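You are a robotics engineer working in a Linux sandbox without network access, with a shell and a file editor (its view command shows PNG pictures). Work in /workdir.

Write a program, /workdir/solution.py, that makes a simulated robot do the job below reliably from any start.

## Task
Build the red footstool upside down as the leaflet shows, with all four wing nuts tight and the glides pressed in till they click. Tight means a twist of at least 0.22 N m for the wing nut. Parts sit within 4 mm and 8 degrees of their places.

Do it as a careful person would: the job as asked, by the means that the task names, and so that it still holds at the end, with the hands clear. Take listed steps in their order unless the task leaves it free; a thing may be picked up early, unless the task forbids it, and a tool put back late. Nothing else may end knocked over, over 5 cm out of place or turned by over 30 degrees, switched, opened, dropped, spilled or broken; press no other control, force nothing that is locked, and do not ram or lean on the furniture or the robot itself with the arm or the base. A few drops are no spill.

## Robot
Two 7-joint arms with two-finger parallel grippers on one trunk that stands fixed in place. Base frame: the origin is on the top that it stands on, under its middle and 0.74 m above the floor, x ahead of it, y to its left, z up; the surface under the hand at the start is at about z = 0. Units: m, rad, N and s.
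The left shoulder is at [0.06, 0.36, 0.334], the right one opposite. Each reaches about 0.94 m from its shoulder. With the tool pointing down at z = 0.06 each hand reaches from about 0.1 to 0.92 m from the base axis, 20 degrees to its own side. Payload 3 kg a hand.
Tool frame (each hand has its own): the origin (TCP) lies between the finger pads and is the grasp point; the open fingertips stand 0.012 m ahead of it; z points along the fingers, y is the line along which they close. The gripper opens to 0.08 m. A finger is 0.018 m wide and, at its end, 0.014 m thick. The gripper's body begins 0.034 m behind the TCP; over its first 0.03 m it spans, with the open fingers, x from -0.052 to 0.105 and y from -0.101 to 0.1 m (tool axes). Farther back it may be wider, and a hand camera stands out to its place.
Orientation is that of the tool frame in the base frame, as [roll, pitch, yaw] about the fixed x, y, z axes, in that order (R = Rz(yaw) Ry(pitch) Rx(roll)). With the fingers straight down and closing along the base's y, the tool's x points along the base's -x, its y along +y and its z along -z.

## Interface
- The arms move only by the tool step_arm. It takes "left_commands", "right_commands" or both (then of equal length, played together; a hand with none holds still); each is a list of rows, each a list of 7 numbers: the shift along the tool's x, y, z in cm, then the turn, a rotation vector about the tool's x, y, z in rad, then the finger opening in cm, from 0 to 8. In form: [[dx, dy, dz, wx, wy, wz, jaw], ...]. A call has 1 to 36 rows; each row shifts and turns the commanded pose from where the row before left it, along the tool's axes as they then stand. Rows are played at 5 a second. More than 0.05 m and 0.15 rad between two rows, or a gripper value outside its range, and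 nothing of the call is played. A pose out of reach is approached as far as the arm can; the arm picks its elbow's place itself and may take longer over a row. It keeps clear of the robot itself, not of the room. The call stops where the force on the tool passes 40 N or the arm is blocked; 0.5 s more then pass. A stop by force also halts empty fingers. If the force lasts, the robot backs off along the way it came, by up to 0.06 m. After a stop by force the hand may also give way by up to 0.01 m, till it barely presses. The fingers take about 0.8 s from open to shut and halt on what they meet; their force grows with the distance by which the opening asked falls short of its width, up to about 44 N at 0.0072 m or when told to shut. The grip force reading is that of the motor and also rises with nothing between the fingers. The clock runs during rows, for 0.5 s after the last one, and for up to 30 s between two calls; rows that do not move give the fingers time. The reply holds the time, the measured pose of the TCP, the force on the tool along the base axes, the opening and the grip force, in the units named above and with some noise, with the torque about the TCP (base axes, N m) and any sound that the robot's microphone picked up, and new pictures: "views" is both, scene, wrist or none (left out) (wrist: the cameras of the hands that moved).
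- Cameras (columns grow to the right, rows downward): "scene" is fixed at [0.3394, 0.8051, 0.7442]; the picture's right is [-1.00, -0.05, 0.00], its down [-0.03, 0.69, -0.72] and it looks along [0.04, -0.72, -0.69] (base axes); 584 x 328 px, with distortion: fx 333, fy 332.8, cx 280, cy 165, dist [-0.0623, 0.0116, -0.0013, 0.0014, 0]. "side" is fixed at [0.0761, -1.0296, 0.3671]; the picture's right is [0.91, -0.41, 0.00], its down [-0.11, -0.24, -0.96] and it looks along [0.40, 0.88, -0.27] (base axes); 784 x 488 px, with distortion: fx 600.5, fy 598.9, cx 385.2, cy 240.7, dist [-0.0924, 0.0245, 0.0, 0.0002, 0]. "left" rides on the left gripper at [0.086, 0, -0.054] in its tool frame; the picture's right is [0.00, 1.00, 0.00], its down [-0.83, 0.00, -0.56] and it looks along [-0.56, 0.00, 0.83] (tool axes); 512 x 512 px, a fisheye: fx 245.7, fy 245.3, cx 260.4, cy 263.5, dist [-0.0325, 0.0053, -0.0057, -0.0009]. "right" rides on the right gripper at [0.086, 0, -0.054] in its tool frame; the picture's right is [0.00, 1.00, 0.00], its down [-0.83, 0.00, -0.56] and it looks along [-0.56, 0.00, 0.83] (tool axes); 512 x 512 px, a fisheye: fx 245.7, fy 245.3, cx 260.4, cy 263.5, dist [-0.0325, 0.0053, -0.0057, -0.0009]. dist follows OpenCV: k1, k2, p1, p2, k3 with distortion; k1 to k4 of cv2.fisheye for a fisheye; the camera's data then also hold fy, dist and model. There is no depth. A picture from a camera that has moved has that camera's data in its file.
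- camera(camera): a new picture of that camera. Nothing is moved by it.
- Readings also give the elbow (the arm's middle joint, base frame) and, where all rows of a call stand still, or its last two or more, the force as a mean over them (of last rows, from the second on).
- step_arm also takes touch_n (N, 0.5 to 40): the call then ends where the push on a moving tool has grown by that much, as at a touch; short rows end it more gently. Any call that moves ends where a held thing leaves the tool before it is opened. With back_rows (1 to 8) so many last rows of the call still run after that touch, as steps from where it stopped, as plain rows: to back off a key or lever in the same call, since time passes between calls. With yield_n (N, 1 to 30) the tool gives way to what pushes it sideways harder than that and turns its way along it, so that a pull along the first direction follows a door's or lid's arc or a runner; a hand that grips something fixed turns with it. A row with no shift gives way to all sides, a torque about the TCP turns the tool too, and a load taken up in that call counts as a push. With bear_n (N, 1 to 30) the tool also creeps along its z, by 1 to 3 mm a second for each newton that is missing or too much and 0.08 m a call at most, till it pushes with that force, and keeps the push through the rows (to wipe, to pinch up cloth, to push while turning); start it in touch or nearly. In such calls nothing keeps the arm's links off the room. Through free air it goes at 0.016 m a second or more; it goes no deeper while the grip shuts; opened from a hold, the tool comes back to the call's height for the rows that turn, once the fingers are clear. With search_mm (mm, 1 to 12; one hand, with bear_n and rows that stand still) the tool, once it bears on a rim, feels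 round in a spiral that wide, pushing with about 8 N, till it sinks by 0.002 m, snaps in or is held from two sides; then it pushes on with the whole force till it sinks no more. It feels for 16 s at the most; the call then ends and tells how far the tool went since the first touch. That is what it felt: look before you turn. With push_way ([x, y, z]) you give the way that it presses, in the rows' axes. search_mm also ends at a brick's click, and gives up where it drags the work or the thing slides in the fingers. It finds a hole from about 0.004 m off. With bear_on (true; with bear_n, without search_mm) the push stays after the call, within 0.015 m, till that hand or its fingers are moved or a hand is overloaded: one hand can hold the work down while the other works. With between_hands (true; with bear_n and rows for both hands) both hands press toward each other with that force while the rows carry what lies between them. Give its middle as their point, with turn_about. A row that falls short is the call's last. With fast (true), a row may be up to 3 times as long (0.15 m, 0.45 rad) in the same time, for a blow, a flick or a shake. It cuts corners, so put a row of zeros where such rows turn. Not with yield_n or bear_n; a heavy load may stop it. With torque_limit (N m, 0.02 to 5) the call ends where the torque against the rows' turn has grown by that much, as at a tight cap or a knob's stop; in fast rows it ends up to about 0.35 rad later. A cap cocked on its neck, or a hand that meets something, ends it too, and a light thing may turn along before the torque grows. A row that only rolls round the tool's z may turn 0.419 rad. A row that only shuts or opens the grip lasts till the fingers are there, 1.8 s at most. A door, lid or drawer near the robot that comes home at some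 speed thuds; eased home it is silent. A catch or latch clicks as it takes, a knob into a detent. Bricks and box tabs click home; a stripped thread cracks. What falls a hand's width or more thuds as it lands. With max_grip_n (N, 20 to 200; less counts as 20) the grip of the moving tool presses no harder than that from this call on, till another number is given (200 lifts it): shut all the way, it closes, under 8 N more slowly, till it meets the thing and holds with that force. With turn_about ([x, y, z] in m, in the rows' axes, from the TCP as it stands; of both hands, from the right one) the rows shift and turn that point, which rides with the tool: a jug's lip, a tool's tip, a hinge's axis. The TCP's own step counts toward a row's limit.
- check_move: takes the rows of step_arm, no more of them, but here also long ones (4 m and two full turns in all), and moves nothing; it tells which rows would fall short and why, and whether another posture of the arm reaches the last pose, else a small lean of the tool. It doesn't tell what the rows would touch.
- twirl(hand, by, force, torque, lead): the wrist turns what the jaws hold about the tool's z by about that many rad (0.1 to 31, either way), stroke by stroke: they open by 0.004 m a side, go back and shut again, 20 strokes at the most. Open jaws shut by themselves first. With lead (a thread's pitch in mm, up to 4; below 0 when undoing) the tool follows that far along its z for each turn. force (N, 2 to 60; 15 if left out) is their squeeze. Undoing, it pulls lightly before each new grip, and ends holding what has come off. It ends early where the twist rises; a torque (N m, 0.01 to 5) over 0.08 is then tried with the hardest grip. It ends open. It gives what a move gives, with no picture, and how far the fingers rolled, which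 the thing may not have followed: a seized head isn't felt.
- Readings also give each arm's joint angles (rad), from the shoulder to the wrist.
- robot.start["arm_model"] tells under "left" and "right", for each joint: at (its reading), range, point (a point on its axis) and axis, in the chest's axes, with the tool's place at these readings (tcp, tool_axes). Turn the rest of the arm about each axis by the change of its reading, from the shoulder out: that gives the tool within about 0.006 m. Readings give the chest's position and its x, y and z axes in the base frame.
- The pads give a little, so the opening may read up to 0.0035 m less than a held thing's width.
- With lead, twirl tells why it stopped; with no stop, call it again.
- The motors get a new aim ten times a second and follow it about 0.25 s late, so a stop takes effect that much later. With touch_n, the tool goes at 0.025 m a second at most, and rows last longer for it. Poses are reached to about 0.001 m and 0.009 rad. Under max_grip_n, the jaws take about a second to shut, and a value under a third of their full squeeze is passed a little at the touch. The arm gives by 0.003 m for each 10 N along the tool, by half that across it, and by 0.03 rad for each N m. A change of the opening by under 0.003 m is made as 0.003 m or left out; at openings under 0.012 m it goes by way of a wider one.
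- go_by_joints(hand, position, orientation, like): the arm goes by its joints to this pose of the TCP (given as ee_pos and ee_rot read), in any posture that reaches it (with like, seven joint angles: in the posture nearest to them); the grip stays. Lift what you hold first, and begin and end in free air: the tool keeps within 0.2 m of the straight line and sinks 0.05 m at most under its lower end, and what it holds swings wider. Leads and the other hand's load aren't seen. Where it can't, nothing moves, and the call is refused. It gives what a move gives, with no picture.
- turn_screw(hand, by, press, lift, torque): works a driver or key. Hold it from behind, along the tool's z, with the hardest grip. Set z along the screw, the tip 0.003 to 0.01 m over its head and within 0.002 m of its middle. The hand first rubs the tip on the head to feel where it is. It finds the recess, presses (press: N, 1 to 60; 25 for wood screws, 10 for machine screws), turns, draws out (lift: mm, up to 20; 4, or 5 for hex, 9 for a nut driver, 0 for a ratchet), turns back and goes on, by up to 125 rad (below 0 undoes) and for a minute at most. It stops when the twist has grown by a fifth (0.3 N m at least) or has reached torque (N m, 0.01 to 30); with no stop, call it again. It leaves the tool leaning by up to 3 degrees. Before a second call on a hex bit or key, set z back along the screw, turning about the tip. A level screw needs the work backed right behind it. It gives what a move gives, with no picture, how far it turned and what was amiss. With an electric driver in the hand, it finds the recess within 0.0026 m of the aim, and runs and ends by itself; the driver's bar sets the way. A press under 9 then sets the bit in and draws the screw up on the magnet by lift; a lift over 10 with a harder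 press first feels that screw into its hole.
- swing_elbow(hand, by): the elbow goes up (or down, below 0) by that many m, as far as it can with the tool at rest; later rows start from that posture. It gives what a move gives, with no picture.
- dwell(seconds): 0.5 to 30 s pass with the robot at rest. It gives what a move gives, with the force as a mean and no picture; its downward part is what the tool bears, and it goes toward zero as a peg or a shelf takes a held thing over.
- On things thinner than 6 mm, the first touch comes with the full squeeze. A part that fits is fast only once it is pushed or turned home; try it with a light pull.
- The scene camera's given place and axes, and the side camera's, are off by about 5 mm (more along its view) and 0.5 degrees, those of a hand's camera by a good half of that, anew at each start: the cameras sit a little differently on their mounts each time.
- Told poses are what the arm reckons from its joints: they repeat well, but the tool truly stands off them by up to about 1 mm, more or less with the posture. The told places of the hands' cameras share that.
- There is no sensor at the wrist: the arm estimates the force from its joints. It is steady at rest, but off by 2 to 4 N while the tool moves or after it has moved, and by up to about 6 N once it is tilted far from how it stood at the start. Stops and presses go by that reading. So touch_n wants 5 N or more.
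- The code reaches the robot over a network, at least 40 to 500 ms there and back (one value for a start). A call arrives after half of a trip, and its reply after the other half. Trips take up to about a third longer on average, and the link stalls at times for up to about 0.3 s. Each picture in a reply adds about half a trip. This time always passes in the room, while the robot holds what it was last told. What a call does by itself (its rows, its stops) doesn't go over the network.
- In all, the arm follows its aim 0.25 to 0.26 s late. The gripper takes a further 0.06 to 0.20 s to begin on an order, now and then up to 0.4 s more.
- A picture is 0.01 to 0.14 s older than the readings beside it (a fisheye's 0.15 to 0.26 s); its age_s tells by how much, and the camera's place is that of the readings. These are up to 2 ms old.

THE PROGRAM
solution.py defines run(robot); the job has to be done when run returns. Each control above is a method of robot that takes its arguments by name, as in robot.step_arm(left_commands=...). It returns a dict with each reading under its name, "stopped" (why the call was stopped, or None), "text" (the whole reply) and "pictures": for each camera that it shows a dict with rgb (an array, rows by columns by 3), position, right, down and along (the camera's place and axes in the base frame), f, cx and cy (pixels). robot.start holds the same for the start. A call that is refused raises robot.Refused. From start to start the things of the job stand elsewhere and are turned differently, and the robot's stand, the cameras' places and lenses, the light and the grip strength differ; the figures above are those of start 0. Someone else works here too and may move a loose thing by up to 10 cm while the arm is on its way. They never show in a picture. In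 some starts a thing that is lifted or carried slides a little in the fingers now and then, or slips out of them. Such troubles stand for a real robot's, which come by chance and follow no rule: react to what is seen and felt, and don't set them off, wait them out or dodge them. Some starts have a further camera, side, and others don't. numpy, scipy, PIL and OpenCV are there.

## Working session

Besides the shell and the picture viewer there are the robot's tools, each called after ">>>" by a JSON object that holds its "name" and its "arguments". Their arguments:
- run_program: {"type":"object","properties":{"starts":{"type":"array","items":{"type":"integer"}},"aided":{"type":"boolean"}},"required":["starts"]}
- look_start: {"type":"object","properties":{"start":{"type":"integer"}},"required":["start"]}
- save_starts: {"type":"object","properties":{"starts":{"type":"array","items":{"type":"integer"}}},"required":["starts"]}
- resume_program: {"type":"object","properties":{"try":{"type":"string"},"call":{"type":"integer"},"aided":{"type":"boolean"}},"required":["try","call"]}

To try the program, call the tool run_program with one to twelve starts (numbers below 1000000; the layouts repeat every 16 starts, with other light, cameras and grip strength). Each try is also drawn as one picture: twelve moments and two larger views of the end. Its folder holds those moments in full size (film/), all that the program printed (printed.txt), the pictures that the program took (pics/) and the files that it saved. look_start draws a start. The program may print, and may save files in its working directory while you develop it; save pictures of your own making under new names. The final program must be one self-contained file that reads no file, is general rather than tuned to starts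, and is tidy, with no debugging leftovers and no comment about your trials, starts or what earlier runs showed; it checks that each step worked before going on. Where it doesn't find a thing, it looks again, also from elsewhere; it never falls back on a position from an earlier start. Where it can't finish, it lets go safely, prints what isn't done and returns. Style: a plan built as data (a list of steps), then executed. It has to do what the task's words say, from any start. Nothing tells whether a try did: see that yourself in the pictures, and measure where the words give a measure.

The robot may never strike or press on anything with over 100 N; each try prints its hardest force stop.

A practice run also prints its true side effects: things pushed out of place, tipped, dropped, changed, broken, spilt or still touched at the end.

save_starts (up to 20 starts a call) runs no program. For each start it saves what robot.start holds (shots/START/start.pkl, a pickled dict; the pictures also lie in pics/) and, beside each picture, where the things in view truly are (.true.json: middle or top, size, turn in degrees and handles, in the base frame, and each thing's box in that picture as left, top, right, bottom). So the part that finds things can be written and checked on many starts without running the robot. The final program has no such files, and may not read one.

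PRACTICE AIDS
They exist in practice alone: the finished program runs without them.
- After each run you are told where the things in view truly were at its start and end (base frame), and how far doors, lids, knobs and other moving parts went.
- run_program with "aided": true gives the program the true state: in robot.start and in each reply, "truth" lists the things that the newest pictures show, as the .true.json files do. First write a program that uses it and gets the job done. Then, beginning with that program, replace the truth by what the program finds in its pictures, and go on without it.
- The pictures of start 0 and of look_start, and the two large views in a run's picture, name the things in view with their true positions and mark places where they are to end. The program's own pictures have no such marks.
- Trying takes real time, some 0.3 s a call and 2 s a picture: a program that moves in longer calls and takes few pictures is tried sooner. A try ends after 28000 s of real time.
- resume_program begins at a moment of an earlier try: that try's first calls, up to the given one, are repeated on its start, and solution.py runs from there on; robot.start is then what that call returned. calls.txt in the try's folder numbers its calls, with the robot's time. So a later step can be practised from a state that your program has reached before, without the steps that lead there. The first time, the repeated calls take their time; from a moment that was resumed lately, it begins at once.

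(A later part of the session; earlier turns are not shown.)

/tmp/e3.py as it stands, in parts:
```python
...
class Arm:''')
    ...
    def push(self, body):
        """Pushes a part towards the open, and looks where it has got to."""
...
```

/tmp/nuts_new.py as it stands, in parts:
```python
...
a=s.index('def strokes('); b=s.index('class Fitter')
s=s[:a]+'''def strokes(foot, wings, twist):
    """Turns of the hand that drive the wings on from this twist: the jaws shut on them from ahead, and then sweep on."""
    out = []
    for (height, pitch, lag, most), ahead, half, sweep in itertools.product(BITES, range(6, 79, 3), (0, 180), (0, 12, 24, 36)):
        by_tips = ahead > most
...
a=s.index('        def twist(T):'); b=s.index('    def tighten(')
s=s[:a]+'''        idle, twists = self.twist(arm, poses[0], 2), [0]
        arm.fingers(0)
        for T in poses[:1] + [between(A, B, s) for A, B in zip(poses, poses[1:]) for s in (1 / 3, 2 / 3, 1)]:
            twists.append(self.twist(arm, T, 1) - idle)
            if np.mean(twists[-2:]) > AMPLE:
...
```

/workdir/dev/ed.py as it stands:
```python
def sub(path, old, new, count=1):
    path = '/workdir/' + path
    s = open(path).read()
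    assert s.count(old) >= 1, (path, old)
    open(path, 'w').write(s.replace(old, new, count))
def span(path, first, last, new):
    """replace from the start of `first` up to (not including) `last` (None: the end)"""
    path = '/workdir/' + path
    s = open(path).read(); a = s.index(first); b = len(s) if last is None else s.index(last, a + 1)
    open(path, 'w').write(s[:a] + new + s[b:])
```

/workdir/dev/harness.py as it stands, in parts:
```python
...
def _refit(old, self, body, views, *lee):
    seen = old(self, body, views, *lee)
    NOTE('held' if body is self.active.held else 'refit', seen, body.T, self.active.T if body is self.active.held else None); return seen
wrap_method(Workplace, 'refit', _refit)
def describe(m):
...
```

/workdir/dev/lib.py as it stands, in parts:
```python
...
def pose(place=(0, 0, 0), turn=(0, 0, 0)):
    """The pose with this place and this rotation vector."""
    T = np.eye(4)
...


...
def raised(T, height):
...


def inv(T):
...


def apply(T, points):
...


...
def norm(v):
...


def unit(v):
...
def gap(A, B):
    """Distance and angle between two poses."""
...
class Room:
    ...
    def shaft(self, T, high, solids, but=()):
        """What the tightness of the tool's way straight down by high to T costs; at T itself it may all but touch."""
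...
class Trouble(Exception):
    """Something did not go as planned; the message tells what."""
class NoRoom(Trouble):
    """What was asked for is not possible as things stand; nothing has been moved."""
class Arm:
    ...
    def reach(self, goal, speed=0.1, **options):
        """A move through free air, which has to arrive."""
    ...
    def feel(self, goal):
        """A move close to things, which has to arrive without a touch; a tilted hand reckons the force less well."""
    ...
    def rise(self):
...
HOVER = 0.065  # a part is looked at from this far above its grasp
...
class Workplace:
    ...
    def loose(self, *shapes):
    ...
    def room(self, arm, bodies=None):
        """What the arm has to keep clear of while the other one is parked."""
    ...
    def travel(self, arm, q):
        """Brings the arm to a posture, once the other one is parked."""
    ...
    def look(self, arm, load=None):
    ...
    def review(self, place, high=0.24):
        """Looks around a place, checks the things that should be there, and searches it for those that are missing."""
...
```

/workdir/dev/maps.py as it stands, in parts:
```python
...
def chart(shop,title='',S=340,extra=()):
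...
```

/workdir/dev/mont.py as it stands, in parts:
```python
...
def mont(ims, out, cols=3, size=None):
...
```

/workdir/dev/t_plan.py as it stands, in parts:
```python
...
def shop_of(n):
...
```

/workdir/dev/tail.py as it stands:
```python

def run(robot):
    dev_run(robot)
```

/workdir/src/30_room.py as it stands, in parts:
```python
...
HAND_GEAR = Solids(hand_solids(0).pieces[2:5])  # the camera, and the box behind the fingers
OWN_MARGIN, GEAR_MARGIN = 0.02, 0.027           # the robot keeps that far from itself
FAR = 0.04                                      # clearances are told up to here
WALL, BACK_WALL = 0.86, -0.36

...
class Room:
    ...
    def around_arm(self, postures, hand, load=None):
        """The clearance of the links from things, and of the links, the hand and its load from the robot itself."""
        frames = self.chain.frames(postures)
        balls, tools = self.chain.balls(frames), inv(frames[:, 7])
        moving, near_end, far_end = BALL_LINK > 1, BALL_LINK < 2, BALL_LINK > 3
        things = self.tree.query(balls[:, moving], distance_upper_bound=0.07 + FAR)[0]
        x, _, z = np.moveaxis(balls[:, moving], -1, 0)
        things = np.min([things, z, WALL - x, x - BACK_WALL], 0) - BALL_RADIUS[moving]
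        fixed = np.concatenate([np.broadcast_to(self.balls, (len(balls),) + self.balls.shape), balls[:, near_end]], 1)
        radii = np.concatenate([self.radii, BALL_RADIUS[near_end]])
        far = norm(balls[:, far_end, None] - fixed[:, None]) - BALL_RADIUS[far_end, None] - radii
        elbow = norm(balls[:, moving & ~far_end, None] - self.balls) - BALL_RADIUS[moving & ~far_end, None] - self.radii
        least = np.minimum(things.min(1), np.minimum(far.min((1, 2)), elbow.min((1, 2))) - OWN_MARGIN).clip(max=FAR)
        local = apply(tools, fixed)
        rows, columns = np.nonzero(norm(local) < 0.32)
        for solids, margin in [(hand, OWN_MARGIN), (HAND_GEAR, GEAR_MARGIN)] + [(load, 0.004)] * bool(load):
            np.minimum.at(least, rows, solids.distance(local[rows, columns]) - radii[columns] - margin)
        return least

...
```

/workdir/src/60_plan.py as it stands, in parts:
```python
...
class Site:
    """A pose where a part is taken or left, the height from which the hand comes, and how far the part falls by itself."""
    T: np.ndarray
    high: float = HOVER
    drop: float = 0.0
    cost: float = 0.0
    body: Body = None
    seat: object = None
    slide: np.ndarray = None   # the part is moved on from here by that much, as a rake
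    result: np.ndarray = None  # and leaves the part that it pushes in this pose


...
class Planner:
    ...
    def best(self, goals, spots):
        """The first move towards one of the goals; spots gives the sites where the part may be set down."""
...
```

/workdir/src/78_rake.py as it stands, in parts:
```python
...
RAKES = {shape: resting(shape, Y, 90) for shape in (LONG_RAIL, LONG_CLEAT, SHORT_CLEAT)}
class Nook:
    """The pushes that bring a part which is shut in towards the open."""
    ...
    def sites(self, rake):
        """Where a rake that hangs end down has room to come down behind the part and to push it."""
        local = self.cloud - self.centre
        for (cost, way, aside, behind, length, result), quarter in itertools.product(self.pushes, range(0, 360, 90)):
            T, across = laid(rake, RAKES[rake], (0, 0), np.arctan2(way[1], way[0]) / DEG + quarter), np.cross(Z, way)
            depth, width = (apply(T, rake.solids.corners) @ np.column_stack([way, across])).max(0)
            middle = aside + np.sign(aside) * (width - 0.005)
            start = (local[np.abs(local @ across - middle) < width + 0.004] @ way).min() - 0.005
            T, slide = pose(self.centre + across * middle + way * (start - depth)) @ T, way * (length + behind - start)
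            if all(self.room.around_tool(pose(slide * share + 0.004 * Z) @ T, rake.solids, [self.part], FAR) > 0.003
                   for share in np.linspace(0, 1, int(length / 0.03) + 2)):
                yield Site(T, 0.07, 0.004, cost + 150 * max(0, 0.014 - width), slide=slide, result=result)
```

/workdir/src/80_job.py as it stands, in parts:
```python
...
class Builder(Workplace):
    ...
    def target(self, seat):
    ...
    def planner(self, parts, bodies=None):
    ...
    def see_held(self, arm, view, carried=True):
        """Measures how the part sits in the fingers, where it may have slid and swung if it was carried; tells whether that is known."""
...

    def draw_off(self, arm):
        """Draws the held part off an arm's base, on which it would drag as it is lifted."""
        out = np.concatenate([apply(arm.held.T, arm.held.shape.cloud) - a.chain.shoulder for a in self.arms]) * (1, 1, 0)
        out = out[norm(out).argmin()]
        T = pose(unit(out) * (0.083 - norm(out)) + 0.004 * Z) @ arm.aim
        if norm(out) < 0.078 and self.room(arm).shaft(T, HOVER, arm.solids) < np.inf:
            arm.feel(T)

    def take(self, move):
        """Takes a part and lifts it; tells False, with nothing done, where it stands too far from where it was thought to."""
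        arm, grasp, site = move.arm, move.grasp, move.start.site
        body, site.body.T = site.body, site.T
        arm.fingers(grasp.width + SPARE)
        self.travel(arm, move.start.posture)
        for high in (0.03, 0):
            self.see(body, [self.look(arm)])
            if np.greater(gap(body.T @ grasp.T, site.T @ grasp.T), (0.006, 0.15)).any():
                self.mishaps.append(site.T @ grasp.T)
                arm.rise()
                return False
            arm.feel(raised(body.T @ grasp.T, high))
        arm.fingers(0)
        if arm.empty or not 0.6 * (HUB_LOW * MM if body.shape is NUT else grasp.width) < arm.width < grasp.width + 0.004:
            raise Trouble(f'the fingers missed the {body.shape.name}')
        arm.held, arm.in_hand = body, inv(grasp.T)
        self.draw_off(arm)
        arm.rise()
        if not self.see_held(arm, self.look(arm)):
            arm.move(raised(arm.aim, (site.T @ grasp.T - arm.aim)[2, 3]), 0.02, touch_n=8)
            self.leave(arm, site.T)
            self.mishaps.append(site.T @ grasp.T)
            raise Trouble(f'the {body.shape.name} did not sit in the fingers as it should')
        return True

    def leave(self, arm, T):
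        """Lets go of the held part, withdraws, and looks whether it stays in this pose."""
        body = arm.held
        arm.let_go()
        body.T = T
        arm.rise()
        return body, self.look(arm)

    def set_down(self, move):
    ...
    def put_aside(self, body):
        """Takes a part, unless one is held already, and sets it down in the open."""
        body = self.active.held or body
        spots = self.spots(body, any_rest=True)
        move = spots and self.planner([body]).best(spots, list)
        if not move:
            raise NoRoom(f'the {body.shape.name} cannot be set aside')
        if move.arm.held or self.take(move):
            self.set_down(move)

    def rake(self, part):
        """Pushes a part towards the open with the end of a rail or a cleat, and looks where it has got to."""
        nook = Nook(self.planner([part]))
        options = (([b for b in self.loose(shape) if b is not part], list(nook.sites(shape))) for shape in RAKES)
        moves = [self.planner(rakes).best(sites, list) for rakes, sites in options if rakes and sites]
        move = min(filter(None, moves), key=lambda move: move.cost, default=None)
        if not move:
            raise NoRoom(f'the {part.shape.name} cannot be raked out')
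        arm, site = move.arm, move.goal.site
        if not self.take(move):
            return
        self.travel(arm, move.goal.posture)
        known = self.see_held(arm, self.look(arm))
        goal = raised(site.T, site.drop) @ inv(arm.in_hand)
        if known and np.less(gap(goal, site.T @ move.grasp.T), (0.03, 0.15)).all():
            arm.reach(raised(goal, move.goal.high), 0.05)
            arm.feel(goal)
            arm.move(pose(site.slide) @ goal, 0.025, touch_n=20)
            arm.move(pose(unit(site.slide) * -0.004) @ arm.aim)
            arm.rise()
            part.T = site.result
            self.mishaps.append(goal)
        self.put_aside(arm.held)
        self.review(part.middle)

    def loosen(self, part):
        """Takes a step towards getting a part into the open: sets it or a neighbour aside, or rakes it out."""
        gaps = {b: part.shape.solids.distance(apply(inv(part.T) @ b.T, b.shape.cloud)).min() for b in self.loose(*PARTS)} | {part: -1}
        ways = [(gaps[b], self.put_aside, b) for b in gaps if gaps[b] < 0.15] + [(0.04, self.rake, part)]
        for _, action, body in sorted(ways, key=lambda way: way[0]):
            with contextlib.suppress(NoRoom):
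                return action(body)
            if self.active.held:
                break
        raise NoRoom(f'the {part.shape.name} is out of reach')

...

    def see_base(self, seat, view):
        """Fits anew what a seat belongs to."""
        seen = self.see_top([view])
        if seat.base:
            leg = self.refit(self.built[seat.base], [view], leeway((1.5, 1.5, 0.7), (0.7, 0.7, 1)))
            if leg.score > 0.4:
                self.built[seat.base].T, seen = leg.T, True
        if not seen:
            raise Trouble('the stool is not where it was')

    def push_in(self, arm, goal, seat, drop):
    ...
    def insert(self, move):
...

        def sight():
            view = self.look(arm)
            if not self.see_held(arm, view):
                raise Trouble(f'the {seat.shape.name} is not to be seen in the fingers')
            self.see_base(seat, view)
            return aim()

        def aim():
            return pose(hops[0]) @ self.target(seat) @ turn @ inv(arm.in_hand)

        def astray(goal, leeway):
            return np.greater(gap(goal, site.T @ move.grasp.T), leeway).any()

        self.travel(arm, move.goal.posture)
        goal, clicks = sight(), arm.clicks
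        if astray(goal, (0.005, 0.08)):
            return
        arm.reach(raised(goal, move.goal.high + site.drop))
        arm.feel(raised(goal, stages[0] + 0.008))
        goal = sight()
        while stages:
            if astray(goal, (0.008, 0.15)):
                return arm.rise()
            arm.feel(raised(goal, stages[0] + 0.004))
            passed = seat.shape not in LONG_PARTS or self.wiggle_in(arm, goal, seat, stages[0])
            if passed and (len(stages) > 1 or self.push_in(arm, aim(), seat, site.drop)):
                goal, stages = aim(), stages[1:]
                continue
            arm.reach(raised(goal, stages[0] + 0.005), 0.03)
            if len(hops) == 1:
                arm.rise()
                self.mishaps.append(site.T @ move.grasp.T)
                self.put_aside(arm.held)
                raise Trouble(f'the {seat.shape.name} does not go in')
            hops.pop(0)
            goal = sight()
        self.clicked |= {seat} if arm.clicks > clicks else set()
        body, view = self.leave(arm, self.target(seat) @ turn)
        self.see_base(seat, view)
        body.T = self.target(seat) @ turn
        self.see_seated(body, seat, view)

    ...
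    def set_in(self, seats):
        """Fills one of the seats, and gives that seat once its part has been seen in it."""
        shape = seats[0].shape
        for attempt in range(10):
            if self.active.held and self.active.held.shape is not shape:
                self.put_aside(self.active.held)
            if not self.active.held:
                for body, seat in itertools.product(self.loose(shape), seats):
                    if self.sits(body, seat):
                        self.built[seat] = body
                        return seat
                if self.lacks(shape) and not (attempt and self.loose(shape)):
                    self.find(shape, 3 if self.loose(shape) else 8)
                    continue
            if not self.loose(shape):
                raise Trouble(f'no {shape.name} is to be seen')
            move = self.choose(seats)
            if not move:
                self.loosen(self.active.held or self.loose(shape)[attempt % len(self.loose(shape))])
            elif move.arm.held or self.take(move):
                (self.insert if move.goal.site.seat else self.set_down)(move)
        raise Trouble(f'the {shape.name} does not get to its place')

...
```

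```bash
cd /workdir; cp -r src src_old_$(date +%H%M); cat > /tmp/e.py <<'EOF'
from ed import *
J='src/80_job.py'
span(J, "    def draw_off(self, arm):", "            arm.feel(T)\n", '''    def draw_off(self, arm):
        """Draws the held part off an arm's base, on which it would catch as it is lifted."""
        points = apply(arm.held.T, arm.held.shape.cloud) * (1, 1, 0)
        bases = [a.chain.shoulder * (1, 1, 0) for a in self.arms]
        out = np.concatenate([points - points.clip(base - 0.08 * X, base) for base in bases])
        out = out[norm(out).argmin()]
        for clear in (0.1, 0.092, 0.084):
            T = pose(unit(out) * (clear - norm(out)) + 0.004 * Z) @ arm.aim
            if norm(out) < clear - 0.006 and self.room(arm).shaft(T, HOVER, arm.solids) < np.inf:
                return arm.feel(T)
        return None
''')
EOF
sed -n 1,30p dev/ed.py; cat dev/t_plan.py | head -60; cat src/10_kin.py | sed -n 1,30p
```

```text
def sub(path, old, new, count=1):
    path = '/workdir/' + path
    s = open(path).read()
    assert s.count(old) >= 1, (path, old)
    open(path, 'w').write(s.replace(old, new, count))
def span(path, first, last, new):
    """replace from the start of `first` up to (not including) `last` (None: the end)"""
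    path = '/workdir/' + path
    s = open(path).read(); a = s.index(first); b = len(s) if last is None else s.index(last, a + 1)
    open(path, 'w').write(s[:a] + new + s[b:])
import sys; sys.path.insert(0,'/workdir/dev')
from dv import *
BYNAME={s.name:s for s in STOCK}
class FakeRobot:
    def __init__(s,n): s.start=pickle.load(open(f'/workdir/shots/{n%16}/start.pkl','rb'))
def swing(arm,q,room=None):
    arm.q=q; arm.T=arm.aim=arm.chain.frames(q)[7]; arm.ceiling=arm.T[2,3]; arm.swings=getattr(arm,'swings',0)+1
    if arm.held: arm.held.T=arm.T@arm.in_hand
    return True
def fingers(arm,o): arm.opening=o; arm.width=o
Arm.swing=swing; Arm.fingers=fingers
def shop_of(n):
    shop=Fitter(FakeRobot(n))
    shop.bodies=[Body(BYNAME[k],T,s) for k,T,s in pickle.load(open(f'/workdir/data/found{n}.pkl','rb'))]
    shop.fixed[2:]=[Body(NEXT_TABLE, pose((0, y + 0.22 * np.sign(y), 0))) for y in (-0.72,0.72)]
    for a in shop.arms: a.swing(PARKED)
    return shop
def describe(m):
    g=m.grasp.T; s=m.goal.site
    return f"{m.arm.hand[0]}{m.cost:.1f} x{g[0,3]*1000:.0f} z{g[2,3]*1000:.0f} p{np.degrees(np.arctan2(g[2,0],-g[2,2])):.0f}"+(f' d{s.drop*1000:.0f}' if s.drop else '')+('' if s.seat else f' SPOT tilt{np.degrees(np.arccos(s.T[2,2].clip(-1,1))):.0f} z{s.T[2,3]*1000:.0f}')
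def do(shop,m):
    arm,b=m.arm,m.start.site.body; b.T=m.start.site.T
    arm.fingers(m.grasp.width+SPARE); shop.travel(arm,m.start.posture)
    arm.fingers(m.grasp.width); arm.held,arm.in_hand=b,inv(m.grasp.T); b.T=arm.T@arm.in_hand
    try: shop.travel(arm,m.goal.posture)
    finally:
        arm.held=None; b.T=m.goal.site.T; arm.fingers(m.grasp.width+LET_GO)
        if m.goal.site.seat: shop.built[m.goal.site.seat]=b
def fill(shop,seats,force=True):
    out=[]
    for _ in range(len(seats)+4):
        free=[s for s in seats if s not in shop.built]
        if not free: break
        try:
            m=shop.choose(free); out.append(describe(m)); do(shop,m)
        except Trouble as e:
            loose=shop.loose(seats[0].shape)
            out.append(f'!!{e} {[b.T[:3,3].round(2).tolist() for b in loose]}')
            if free[0] not in shop.built:
                b=loose[0] if loose else Body(seats[0].shape,np.eye(4)); b.T=shop.target(free[0]); shop.built[free[0]]=b
                if not loose: shop.bodies.append(b)
    return out
def chore(shop,chores,seat):
    try:
        arm,c=shop.prepare(chores,seat); T=inv(shop.top.T)@c.poses[0]
        return f'{arm.hand[0]}{c.cost:.1f} y{np.degrees(np.arctan2(-T[1,1],T[0,1])):.0f} p{np.degrees(np.arcsin(T[2,0])):.0f} n{len(c.poses)}'
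    except Trouble as e: return f'!!{e}'
if __name__=='__main__':
  for n in map(int,sys.argv[1:]):
    shop=shop_of(n); print('layout',n)
    for step in PLAN[1:]:
        t=time.time()
        if step.action is Fitter.set_in: out=fill(shop,step.targets)
        elif step.action is Fitter.tighten:
            out=[]
            for s in step.targets:
                foot=shop.foot(s); out.append(chore(shop,cranks(foot),s)); shop.built[s].T[2,3]=foot[2]
                out.append(chore(shop,strokes(foot,shop.rng.uniform(0,3.14),0.1),s))
        else: out=[chore(shop,presses(apply(shop.target(s),Z*GLIDE_TOP*MM)),s) for s in step.targets]
        print(f'  {step.targets[0].shape.name} {time.time()-t:.0f}s:',' | '.join(out),flush=True)


# ---------------------------------------------------------------- the arms' kinematics

UPPER, FORE, KINK, WRIST, FLANGE = 0.316, 0.384, 0.0825, 0.088, 0.207
LINKS = [pose((a, 0, 0), X * alpha * np.pi / 2) @ pose((0, 0, d)) for a, d, alpha in
         [(0, 0, 0), (0, 0, -1), (0, UPPER, 1), (KINK, 0, 1), (-KINK, FORE, -1), (0, 0, 1), (WRIST, 0, 1)]]
TURN_LIMITS = np.array([2.6, 9, 2.1, 9, 9, 9, 9])  # they keep the arm from reaching backwards and from rolling over
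ARM_BALLS = [  # link, centre in its frame, radius
    (0, (0, -0.07, 0), 0.06), (0, (0, -0.05, -0.06), 0.062), (0, (0, -0.015, -0.125), 0.064), (0, (0, 0, -0.07), 0.06),
    (1, (0, 0, 0.07), 0.06), (1, (0, 0, 0), 0.06),
    (1, (0, -0.07, 0.02), 0.06), (1, (0, -0.13, 0), 0.06), (1, (0, -0.19, 0), 0.06), (2, (0, 0, -0.07), 0.06),
    (2, (0.04, 0.03, -0.03), 0.06), (2, (0.0825, 0.055, 0), 0.057), (3, (0, 0, 0), 0.057), (3, (0, 0, 0.055), 0.057),
    (3, (-0.05, 0.04, 0.03), 0.06), (3, (-0.0825, 0.09, 0), 0.06), (4, (0, 0, -0.23), 0.058),
    (4, (0, 0.04, -0.18), 0.05), (4, (0, 0.075, -0.13), 0.04), (4, (0, 0.085, -0.07), 0.04),
    (4, (0, 0.08, 0), 0.052), (4, (0, 0.03, 0), 0.052), (5, (0, 0, 0.005), 0.05), (5, (0.045, 0, 0), 0.05),
    (5, (0.088, 0.035, 0), 0.048), (5, (0.088, -0.015, 0), 0.048), (6, (0, 0, 0.07), 0.047),
    (6, (0.045, 0.045, 0.082), 0.028)]
BALL_LINK, BALL_CENTRE, BALL_RADIUS = (np.array(column) for column in zip(*ARM_BALLS))


def spin(angles):
    """Poses turned about z by these angles."""
    T = np.zeros(np.shape(angles) + (4, 4))
    T[..., 0, 0] = T[..., 1, 1] = np.cos(angles)
    T[..., 1, 0] = np.sin(angles)
    T[..., 0, 1] = -T[..., 1, 0]
    T[..., 2, 2] = T[..., 3, 3] = 1
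    return T
```

```bash
cd /workdir; cat > /tmp/e.py <<'EOF'
from ed import *
J='src/80_job.py'
span(J, "    def draw_off(self, arm):", "    def take(self, move):", '''    def draw_off(self, arm):
        """Draws the held part off an arm's base, on which it would catch as it is lifted."""
        points, bases = apply(arm.held.T, arm.held.shape.cloud) * (1, 1, 0), [a.chain.shoulder * (1, 1, 0) for a in self.arms]
        out = np.concatenate([points - points.clip(base - 0.08 * X, base) for base in bases])
        out = out[norm(out).argmin()]
        for clear in (0.1, 0.092, 0.084):
            T = pose(unit(out) * (clear - norm(out)) + 0.004 * Z) @ arm.aim
            if norm(out) < clear - 0.006 and self.room(arm).shaft(T, HOVER, arm.solids) < np.inf:
                arm.feel(T)
                break

''')
sub(J, """            self.leave(arm, site.T)
            self.mishaps.append(site.T @ grasp.T)
""", """            self.leave(arm, site.T)
""")
sub(J, """    def leave(self, arm, T):""", '''    def carry(self, move, finish):
        """Takes the part, unless it is held, and finishes the move; the end at which that goes wrong is dearer from then on."""
        arm, stop = move.arm, move.start
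        try:
            if arm.held or self.take(move):
                stop = move.goal
                finish(move)
        except Trouble:
            if stop is move.start or not arm.empty:
                self.mishaps.append(stop.site.T @ move.grasp.T)
            raise

    def leave(self, arm, T):''')
sub(J, """        if move.arm.held or self.take(move):
            self.set_down(move)
""", """        self.carry(move, self.set_down)
""")
span(J, "    def rake(self, part):", "    def loosen(self, part):", '''    def push(self, move):
        """Sets the held rake down behind a part and pushes that along, if the rake hangs as it should."""
        arm, site = move.arm, move.goal.site
        self.travel(arm, move.goal.posture)
        known = self.see_held(arm, self.look(arm))
        goal = raised(site.T, site.drop) @ inv(arm.in_hand)
        if known and np.less(gap(goal, site.T @ move.grasp.T), (0.03, 0.15)).all():
            arm.reach(raised(goal, move.goal.high), 0.05)
            arm.feel(goal)
            arm.move(pose(site.slide) @ goal, 0.025, touch_n=20)
            arm.move(pose(unit(site.slide) * -0.004) @ arm.aim)
            arm.rise()
            site.pushed.T = site.result
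        self.mishaps.append(site.T @ move.grasp.T)

    def rake(self, part):
        """Pushes a part towards the open with the end of a rail or a cleat, and looks where it has got to."""
        nook = Nook(self.planner([part]))
        options = (([b for b in self.loose(shape) if b is not part], list(nook.sites(shape))) for shape in RAKES)
        moves = [self.planner(rakes).best(sites, list) for rakes, sites in options if rakes and sites]
        move = min(filter(None, moves), key=lambda move: move.cost, default=None)
        if not move:
            raise NoRoom(f'the {part.shape.name} cannot be raked out')
        self.carry(move, self.push)
        if move.arm.held:
            self.put_aside(move.arm.held)
            self.review(part.middle)

''')
sub('src/60_plan.py', """    result: np.ndarray = None  # and leaves the part that it pushes in this pose
""", """    pushed: Body = None        # which pushes this part
    result: np.ndarray = None  # and leaves it in this pose
""")
sub('src/78_rake.py', "slide=slide, result=result)", "slide=slide, pushed=self.part, result=result)")
sub(J, '''        """Fits anew what a seat belongs to."""''', '''        """Fits anew what a seat belongs to; tells whether that was seen."""''')
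sub(J, """        if not seen:
            raise Trouble('the stool is not where it was')
""", """        return seen
""")
sub(J, """        def sight():
            view = self.look(arm)
            if not self.see_held(arm, view):
                raise Trouble(f'the {seat.shape.name} is not to be seen in the fingers')
            self.see_base(seat, view)
            return aim()
""", """        def sight(first=False):
            view = self.look(arm)
            if not self.see_held(arm, view):
                raise Trouble(f'the {seat.shape.name} is not to be seen in the fingers')
            if not self.see_base(seat, view) and first:
                raise Trouble('the stool is not where it was')
            return aim()
""")
sub(J, "goal, clicks = sight(), arm.clicks", "goal, clicks = sight(first=True), arm.clicks")
sub(J, """                self.mishaps.append(site.T @ move.grasp.T)
                self.put_aside(arm.held)
                raise Trouble(f'the {seat.shape.name} does not go in')""", """                self.put_aside(arm.held)
                raise Trouble(f'the {seat.shape.name} does not go in')""")
sub(J, """            elif move.arm.held or self.take(move):
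                (self.insert if move.goal.site.seat else self.set_down)(move)
""", """            else:
                self.carry(move, self.insert if move.goal.site.seat else self.set_down)
""")
R='src/30_room.py'
sub(R, "[(load, 0.004)]", "[(load, LOAD_MARGIN)]")
sub(R, """OWN_MARGIN, GEAR_MARGIN = 0.02, 0.027           # the robot keeps that far from itself
""", """OWN_MARGIN, GEAR_MARGIN = 0.02, 0.027           # the robot keeps that far from itself
LOAD_MARGIN = 0.026                             # and a part that it holds is kept that far from it
""")
EOF
cd dev; PYTHONPATH=. python3 /tmp/e.py; cd ..; grep -n "see_base\|mishaps" src/85_nuts.py dev/tail*.py dev/harness.py 2>/dev/null; ./build.sh dev/tail.py; cd dev; export OMP_NUM_THREADS=1; (timeout 560 python3 t_push.py 12 3 1 15 > /tmp/a.txt 2>&1 & timeout 560 python3 t_push.py 6 8 10 > /tmp/b.txt 2>&1; wait; cat /tmp/a.txt /tmp/b.txt)
```

```text
src/85_nuts.py:72:                total = cost + strain + 0.4 * (arm is not self.active) + sum(np.less(gap(first, T), (0.05, 0.3)).all() for T in self.mishaps)
src/85_nuts.py:98:        self.see_base(seat, views[0])
src/85_nuts.py:102:        self.see_base(seat, views[1])
src/85_nuts.py:160:            self.mishaps.append(poses[0])
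src/85_nuts.py:179:            self.see_base(seat, self.look(arm))
12 117s loosen leg [0.44 0.16]
    aside leg [0.49 0.18] l0.4 x0 z152 p-0 SPOT tilt0 z0 -> [0.56 0.54] t2
    loosen leg [0.44 0.16]
    !!the right arm finds no free path
    loosen leg [0.44 0.16]
    rake short cleat [ 0.01 -0.22] r13.4 x-65 z16 p-30 d4 SPOT tilt90 z83 -> [0.42 0.25] by [50. -4.] result [0.49 0.24] turn 22 t36
    loosen wing nut [0.18 0.39]
    !!the wing nut is out of reach
    loosen glide [0.18 0.27]
    rake short cleat [ 0.48 -0.52] r13.9 x-65 z16 p50 d4 SPOT tilt90 z83 -> [0.17 0.29] by [ 15. -26.] result [0.19 0.25] turn 0 t102
    loosen glide [0.19 0.25]
    aside glide [0.19 0.25] r0.9 x0 z24 p-0 SPOT tilt0 z0 -> [ 0.48 -0.52] t112
3 45s loosen leg [0.5  0.02]
    aside glide [ 0.52 -0.12] l1.2 x-0 z9 p180 SPOT tilt180 z22 -> [0.54 0.54] t2
    loosen leg [0.5  0.02]
    rake long cleat [ 0.25 -0.43] r16.0 x-95 z15 p-0 d4 SPOT tilt90 z118 -> [0.48 0.02] by [30. -0.] result [0.52 0.1 ] turn 0 t28
    loosen short cleat [ 0.05 -0.21]
    rake long cleat [ 0.6  -0.56] r11.1 x-95 z15 p20 d4 SPOT tilt90 z118 -> [ 0.07 -0.25] by [18. 73.] result [ 0.06 -0.16] turn 30 t40
1 8s loosen short cleat [ 0.19 -0.31]
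    aside short cleat [ 0.19 -0.31] l2.7 x65 z14 p10 SPOT tilt0 z0 -> [0.6  0.38] t3
15 85s loosen wing nut [ 0.14 -0.25]
    aside short cleat [ 0.19 -0.43] r4.6 x65 z15 p20 SPOT tilt0 z0 -> [0.52 0.34] t29
    loosen wing nut [ 0.14 -0.25]
    rake short cleat [0.52 0.34] l13.2 x-65 z16 p-30 d4 SPOT tilt90 z83 -> [ 0.14 -0.27] by [-39.  98.] result [ 0.1  -0.15] turn 0 t66
    loosen glide [0.13 0.01]
    aside glide [0.13 0.01] l0.9 x0 z24 p-0 SPOT tilt0 z0 -> [0.6  0.46] t74
6 40s loosen short cleat [ 0.22 -0.39]
    aside short cleat [ 0.22 -0.39] r5.4 x65 z16 p50 SPOT tilt0 z0 -> [ 0.46 -0.56] t2
    loosen wing nut [0.16 0.3 ]
    rake short cleat [ 0.46 -0.56] r12.2 x0 z16 p40 d4 SPOT tilt90 z83 -> [0.17 0.32] by [-102. -110.] result [0.06 0.19] turn 0 t34
8 67s loosen wing nut [0.19 0.35]
    aside wing nut [0.22 0.4 ] l4.6 x0 z16 p50 SPOT tilt0 z0 -> [0.22 0.56] t4
    loosen wing nut [0.19 0.35]
    rake long cleat [ 0.29 -0.27] l14.5 x-95 z13 p-0 d4 SPOT tilt90 z118 -> [0.17 0.36] by [ 41. -28.] result [0.23 0.32] turn 0 t59
10 18s loosen short cleat [ 0.19 -0.29]
    aside notched rail [ 0.24 -0.41] r5.1 x-40 z30 p-20 SPOT tilt0 z0 -> [0.32 0.3 ] t2
    loosen short cleat [ 0.19 -0.29]
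    rake long cleat [ 0.29 -0.6 ] r15.5 x-95 z14 p10 d4 SPOT tilt90 z118 -> [ 0.17 -0.19] by [  14. -144.] result [ 0.2  -0.43] turn 0 t10
```

```bash
cd /workdir; cat src/85_nuts.py; cat dev/maps.py
```

```text
# ---------------------------------------------------------------- work with an empty hand: the wing nuts and the glides

TIGHT = 0.37       # N m as the arm reckons it, well above what is asked for
CLUTCH = 27        # N; jaws that shut on the wings with this force stall at about AMPLE
AMPLE = 0.48       # N m at which a stroke ends
STIFFNESS = 0.008  # N m for each degree that a nut turns once it bears
# Ways to take the wings, above the hub or on it: the tool's height (mm) and pitch, and how far the wings lag behind
# the jaws when these are shut and may lag when they are open (degrees).
BITES = [(25, 0, 0, 54), (18, 0, 27, 54), (19, 10, 25, 51), (19, -10, 25, 51), (20, 20, 23, 45), (21, 30, 21, 39)]


class Chore(NamedTuple):
    """A way to work on a part that has been set in: its cost, the fingers' opening, and the tool's poses."""
    cost: float
    opening: float
    poses: list


def orbit(centre, yaw, pitch):
    """Twelve tool poses that take the shut fingertips clockwise round an upright axis, while the hand sways above them."""
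    level, out = hand_down(centre, yaw), []
    for way in apply(turned(Z, 15 * DEG), ring(12)):
        aside = np.sign(way) * (0.009, 0.014, 0) + 0.0098 * way
        out.append(level @ pose(aside, np.cross(Z, aside) / 0.16) @ turned(Y, pitch) @ pose(-0.012 * Z))
    return out


def cranks(foot):
    return [Chore(abs(pitch) / 30, 0, orbit(foot + Z * (0.011 + abs(pitch) * 1e-4), yaw * DEG, pitch * DEG))
            for yaw in range(0, 360, 6) for pitch in (0, 10, 20, -15)]


def strokes(foot, wings, twist):
    """Turns of the hand that drive the wings on from this twist: the jaws shut on them from ahead, and then sweep on."""
    out = []
    for (height, pitch, lag, most), ahead, half, sweep in itertools.product(BITES, range(6, 79, 3), (0, 180), (0, 12, 24, 36)):
        by_tips = ahead > most
        shut = 0 if by_tips else ahead - lag
        if shut + sweep > 4 and twist + shut * STIFFNESS < AMPLE + 0.2 and not (by_tips and pitch):
            poses = [hand_down(foot + Z * height * MM, wings + (half - ahead - k) * DEG, pitch * DEG) for k in range(0, sweep + 1, 12)]
            short = max(0, AMPLE + 0.05 - twist - (shut + sweep) * STIFFNESS)
            cost = abs(pitch) / 60 + ramp(np.abs(ahead - 30), 15, 30) + 7 * short + by_tips * (2 + ahead / 40)
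            out.append(Chore(cost, 0.042, poses))
    return out


def presses(head):
    """Poses in which the lowest edge of the shut fingertips lies on a point."""
    return [Chore(abs(pitch) / 25, 0, [hand_down(head, yaw * DEG, pitch * DEG) @ at(7 * np.sign(pitch), 0, -12)])
            for yaw in range(0, 360, 15) for pitch in (0, 15, -15, 30, -30, 45)]


class Fitter(Builder):
    """Tightens and presses home what has been set in."""

    def prepare(self, chores, seat):
        """Picks a cheap chore on the part in a seat that a hand has room for, and brings that hand above its first pose."""
        rooms, best, touched = {arm: self.room(arm) for arm in self.arms}, (np.inf,), [self.built[seat]]
        low = [b for b in self.bodies if b.shape is not LEG] + touched
        for chore in sorted(chores, key=lambda c: c.cost):
            if chore.cost + 0.3 > best[0]:
                break
            solids, first, room = hand_solids(chore.opening), chore.poses[0], rooms[self.active]
            if any(room.around_tool(T, solids, touched) < 0.003 for T in chore.poses[::-1]):
                continue
            from_legs = min(room.around_tool(T, solids, low) for T in chore.poses)
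            cost = chore.cost + 3 * max(0, 1 - from_legs / 0.012) ** 2 + room.shaft(first, seat.high, solids, touched)
            for arm, room in rooms.items() if cost < best[0] else ():
                strain, q = room.posture(first, seat.high, solids, arm.q)
                total = cost + strain + 0.4 * (arm is not self.active) + sum(np.less(gap(first, T), (0.05, 0.3)).all() for T in self.mishaps)
                if total < best[0] and room.along(q, [raised(first, seat.high / 2)] + chore.poses, solids) > 0.002:
                    best = total, arm, chore, q
        if len(best) == 1:
            raise NoRoom(f'no hand has room at the {seat.shape.name}')
        _, arm, chore, q = best
        arm.fingers(chore.opening)
        self.travel(arm, q)
        return arm, chore

    def foot(self, seat):
        """Where a wing nut stands once it is tight."""
        return apply(self.target(seat), Z * (CAUGHT + CLEAT_FOOT + CLEAT_RISE - LOW_STUD) * MM)

    def see_nut(self, seat, views):
        """Fits how far a wing nut is on its stud, and how its wings stand."""
        nut = self.built[seat]
        others, T = [b for b in self.things if b is not nut], self.target(seat)
        T = raised(T, np.clip(nut.T[2, 3], self.foot(seat)[2], T[2, 3]) - T[2, 3])
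        seen = max((fit(Body(NUT, T @ turned(Z, a * DEG)), views, others, leeway((0.6, 0.6, 2), (0.5, 0.5, 8)))
                    for a in range(0, 180, 20)), key=lambda b: b.score)
        nut.T, nut.score = seen.T, seen.score

    def close_in(self, arm, seat, poses, foot):
        """Comes down close over poses that were planned for a nut's foot, and gives them for where that is now."""
        views = [self.look(arm)]
        self.see_base(seat, views[0])
        arm.reach(raised(pose(self.foot(seat) - foot) @ poses[0], arm.aim[2, 3] - poses[0][2, 3]))
        arm.feel(raised(pose(self.foot(seat) - foot) @ poses[0], 0.04))
        views.append(self.look(arm))
        self.see_base(seat, views[1])
        self.see_nut(seat, views)
        return [pose(self.foot(seat) - foot) @ T for T in poses]

    def draw_back(self, arm, seat):
        """Withdraws from a wing nut, and looks at it on the way."""
        arm.reach(raised(arm.aim, 0.055), 0.05)
        views = [self.look(arm)]
        arm.rise()
        views.append(self.look(arm))
        self.see_top(views)
        self.see_nut(seat, views)

    def spin_down(self, seat):
        """Spins a wing nut down its stud with the fingertips, till it stalls twice at one place."""
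        foot = self.foot(seat)
        arm, chore = self.prepare(cranks(foot), seat)
        poses = self.close_in(arm, seat, chore.poses, foot)
        ways = unit(np.array([apply(T, 0.012 * Z) for T in poses]) - self.foot(seat))
        k, stalls = np.abs(ways @ self.built[seat].T[:3, 0]).argmin(), 0
        arm.feel(raised(poses[k], 0.03))
        arm.feel(poses[k])
        for _ in range(10):
            stopped = arm.play([poses[(k + j) % 12] for j in range(1, 5 if stalls else 37)], touch_n=10)['stopped']
            k, stalls = np.argmin([gap(T, arm.aim)[0] for T in poses]) - bool(stopped), stalls + 1 if stopped else 0
            if stopped:
                arm.move(poses[k], 0.03)
            if stalls == 2:
                self.built[seat].T[2, 3] = self.foot(seat)[2]
                return self.draw_back(arm, seat)
        raise Trouble('the wing nut does not come down')

    @staticmethod
    def twist(arm, T, count):
        """The torque about the upright at this pose, as the mean of so many readings."""
        return np.mean([arm.play([T] * 3)[arm.hand + '_ft_torque'][2] for _ in range(count)])

    def stroke(self, seat, before):
        """Turns a wing nut on by its wings, till it is tight or there is no more room; gives the twist that it took."""
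        foot = self.foot(seat)
        arm, chore = self.prepare(strokes(foot, yaw_of(self.built[seat].T), before), seat)
        poses = self.close_in(arm, seat, chore.poses, foot)
        wings = yaw_of(self.built[seat].T)
        arm.feel(poses[0])
        idle, force, twists = self.twist(arm, poses[0], 2), arm.force, [0]
        arm.fingers(0, CLUTCH)
        for T in poses[:1] + [between(A, B, s) for A, B in zip(poses, poses[1:]) for s in (1 / 3, 2 / 3, 1)]:
            twists.append(self.twist(arm, T, 1) - idle)
            if np.mean(twists[-2:]) > AMPLE or norm((arm.force - force)[:2]) > 9:
                break
            if (0.0055 if T[2, 3] > foot[2] + 0.023 else 0.016) < arm.width < 0.022 and twists[-1] > 0.2:  # the jaws stall
                arm.play([T] * 3, max_grip_n=CLUTCH * np.clip(AMPLE / twists[-1], 1, 1.5))
                break
        loaded = self.twist(arm, T, 4)
        arm.fingers(chore.opening)
        twist = loaded - self.twist(arm, T, 4)
        self.draw_back(arm, seat)
        if wrap(wings - yaw_of(self.built[seat].T) - 60 * DEG, np.pi) < -57 * DEG:
            self.mishaps.append(poses[0])
        return twist

    def tighten(self, seats):
        seat, twist = seats[0], 0
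        for attempt in range(9):
            if attempt % 3 == 0 and twist < 0.1:
                self.spin_down(seat)
            twist = self.stroke(seat, max(twist, 0.05))
            if twist > TIGHT:
                return seat
        raise Trouble('the wing nut does not get tight')

    def press(self, seats):
        """Presses a glide home with the shut fingertips, unless it has clicked already."""
        seat = seats[0]
        if seat not in self.clicked:
            head = apply(self.target(seat), Z * GLIDE_TOP * MM)
            arm, chore = self.prepare(presses(head), seat)
            self.see_base(seat, self.look(arm))
            goal, clicks = pose(apply(self.target(seat), Z * GLIDE_TOP * MM) - head) @ chore.poses[0], arm.clicks
            arm.feel(raised(goal, 0.01))
            arm.move(raised(goal, -0.016), 0.006, touch_n=30)
            arm.rise()
            if arm.clicks == clicks:
                raise Trouble('the glide did not click')
        return seat
import sys; sys.path.insert(0,'/workdir/dev')
from t_plan import *
def chart(shop,title='',S=340,extra=()):
    im=np.full((int(0.85*S),int(1.4*S),3),235,np.uint8)
    px=lambda p: np.int32(np.stack([(0.7-p[...,1])*S,(0.72-p[...,0])*S],-1))
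    for y in (0.36,-0.36): cv2.circle(im,tuple(px(np.array([0.06,y])).tolist()),int(0.07*S),(90,90,90),-1)
    col={'red':(200,40,40),'wood':(190,140,70),'brass':(0,130,0),'white':(40,40,220),None:(90,90,90)}
    for b in shop.things:
        c=apply(b.T,b.shape.cloud); c=c[c[:,2]<0.25]
        for p in px(c): cv2.circle(im,tuple(p.tolist()),1,(150,150,150) if b.shape in (PLATE,BAR,LEAFLET) else (120,60,0) if b.shape is LEG else (220,160,0) if b.shape in (LONG_CLEAT,SHORT_CLEAT) else col[b.shape.colour],-1)
    for c,k in extra:
        for p in px(c): cv2.circle(im,tuple(p.tolist()),1,k,-1)
    cv2.putText(im,title,(3,16),0,0.6,(0,0,0)); return im
if __name__=='__main__':
    mont([chart(shop_of(int(n)),n,S=440) for n in sys.argv[1:]],"/workdir/pics/tmp.png",3)
```

```bash
cd /workdir; cat > /tmp/e.py <<'EOF'
from ed import *
J='src/80_job.py'
sub(J, '''    def see_base(self, seat, view):
        """Fits anew what a seat belongs to; tells whether that was seen."""''', '''    def see_base(self, seat, view, again=False):
        """Fits anew what a seat belongs to; where that has only just been done, the hand may shade it."""''')
sub(J, """        return seen

    def push_in""", """        if not seen and not again:
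            raise Trouble('the stool is not where it was')

    def push_in""")
sub(J, "def sight(first=False):", "def sight(again=True):")
sub(J, """            if not self.see_base(seat, view) and first:
                raise Trouble('the stool is not where it was')
""", """            self.see_base(seat, view, again)
""")
sub(J, "sight(first=True)", "sight(again=False)")
sub(J, """        self.see_base(seat, view)
        body.T = self.target(seat) @ turn""", """        self.see_base(seat, view, again=True)
        body.T = self.target(seat) @ turn""")
sub('src/85_nuts.py', "self.see_base(seat, views[1])", "self.see_base(seat, views[1], again=True)")
EOF
cd dev; PYTHONPATH=. python3 /tmp/e.py; cd ..; ./build.sh dev/tail.py; cd dev; python3 - <<'EOF'
from maps import *
mont([chart(shop_of(int(n)),str(n),S=640) for n in (12,3)],"/workdir/pics/tmp.png",2)
EOF
```

```text
(no output)
```

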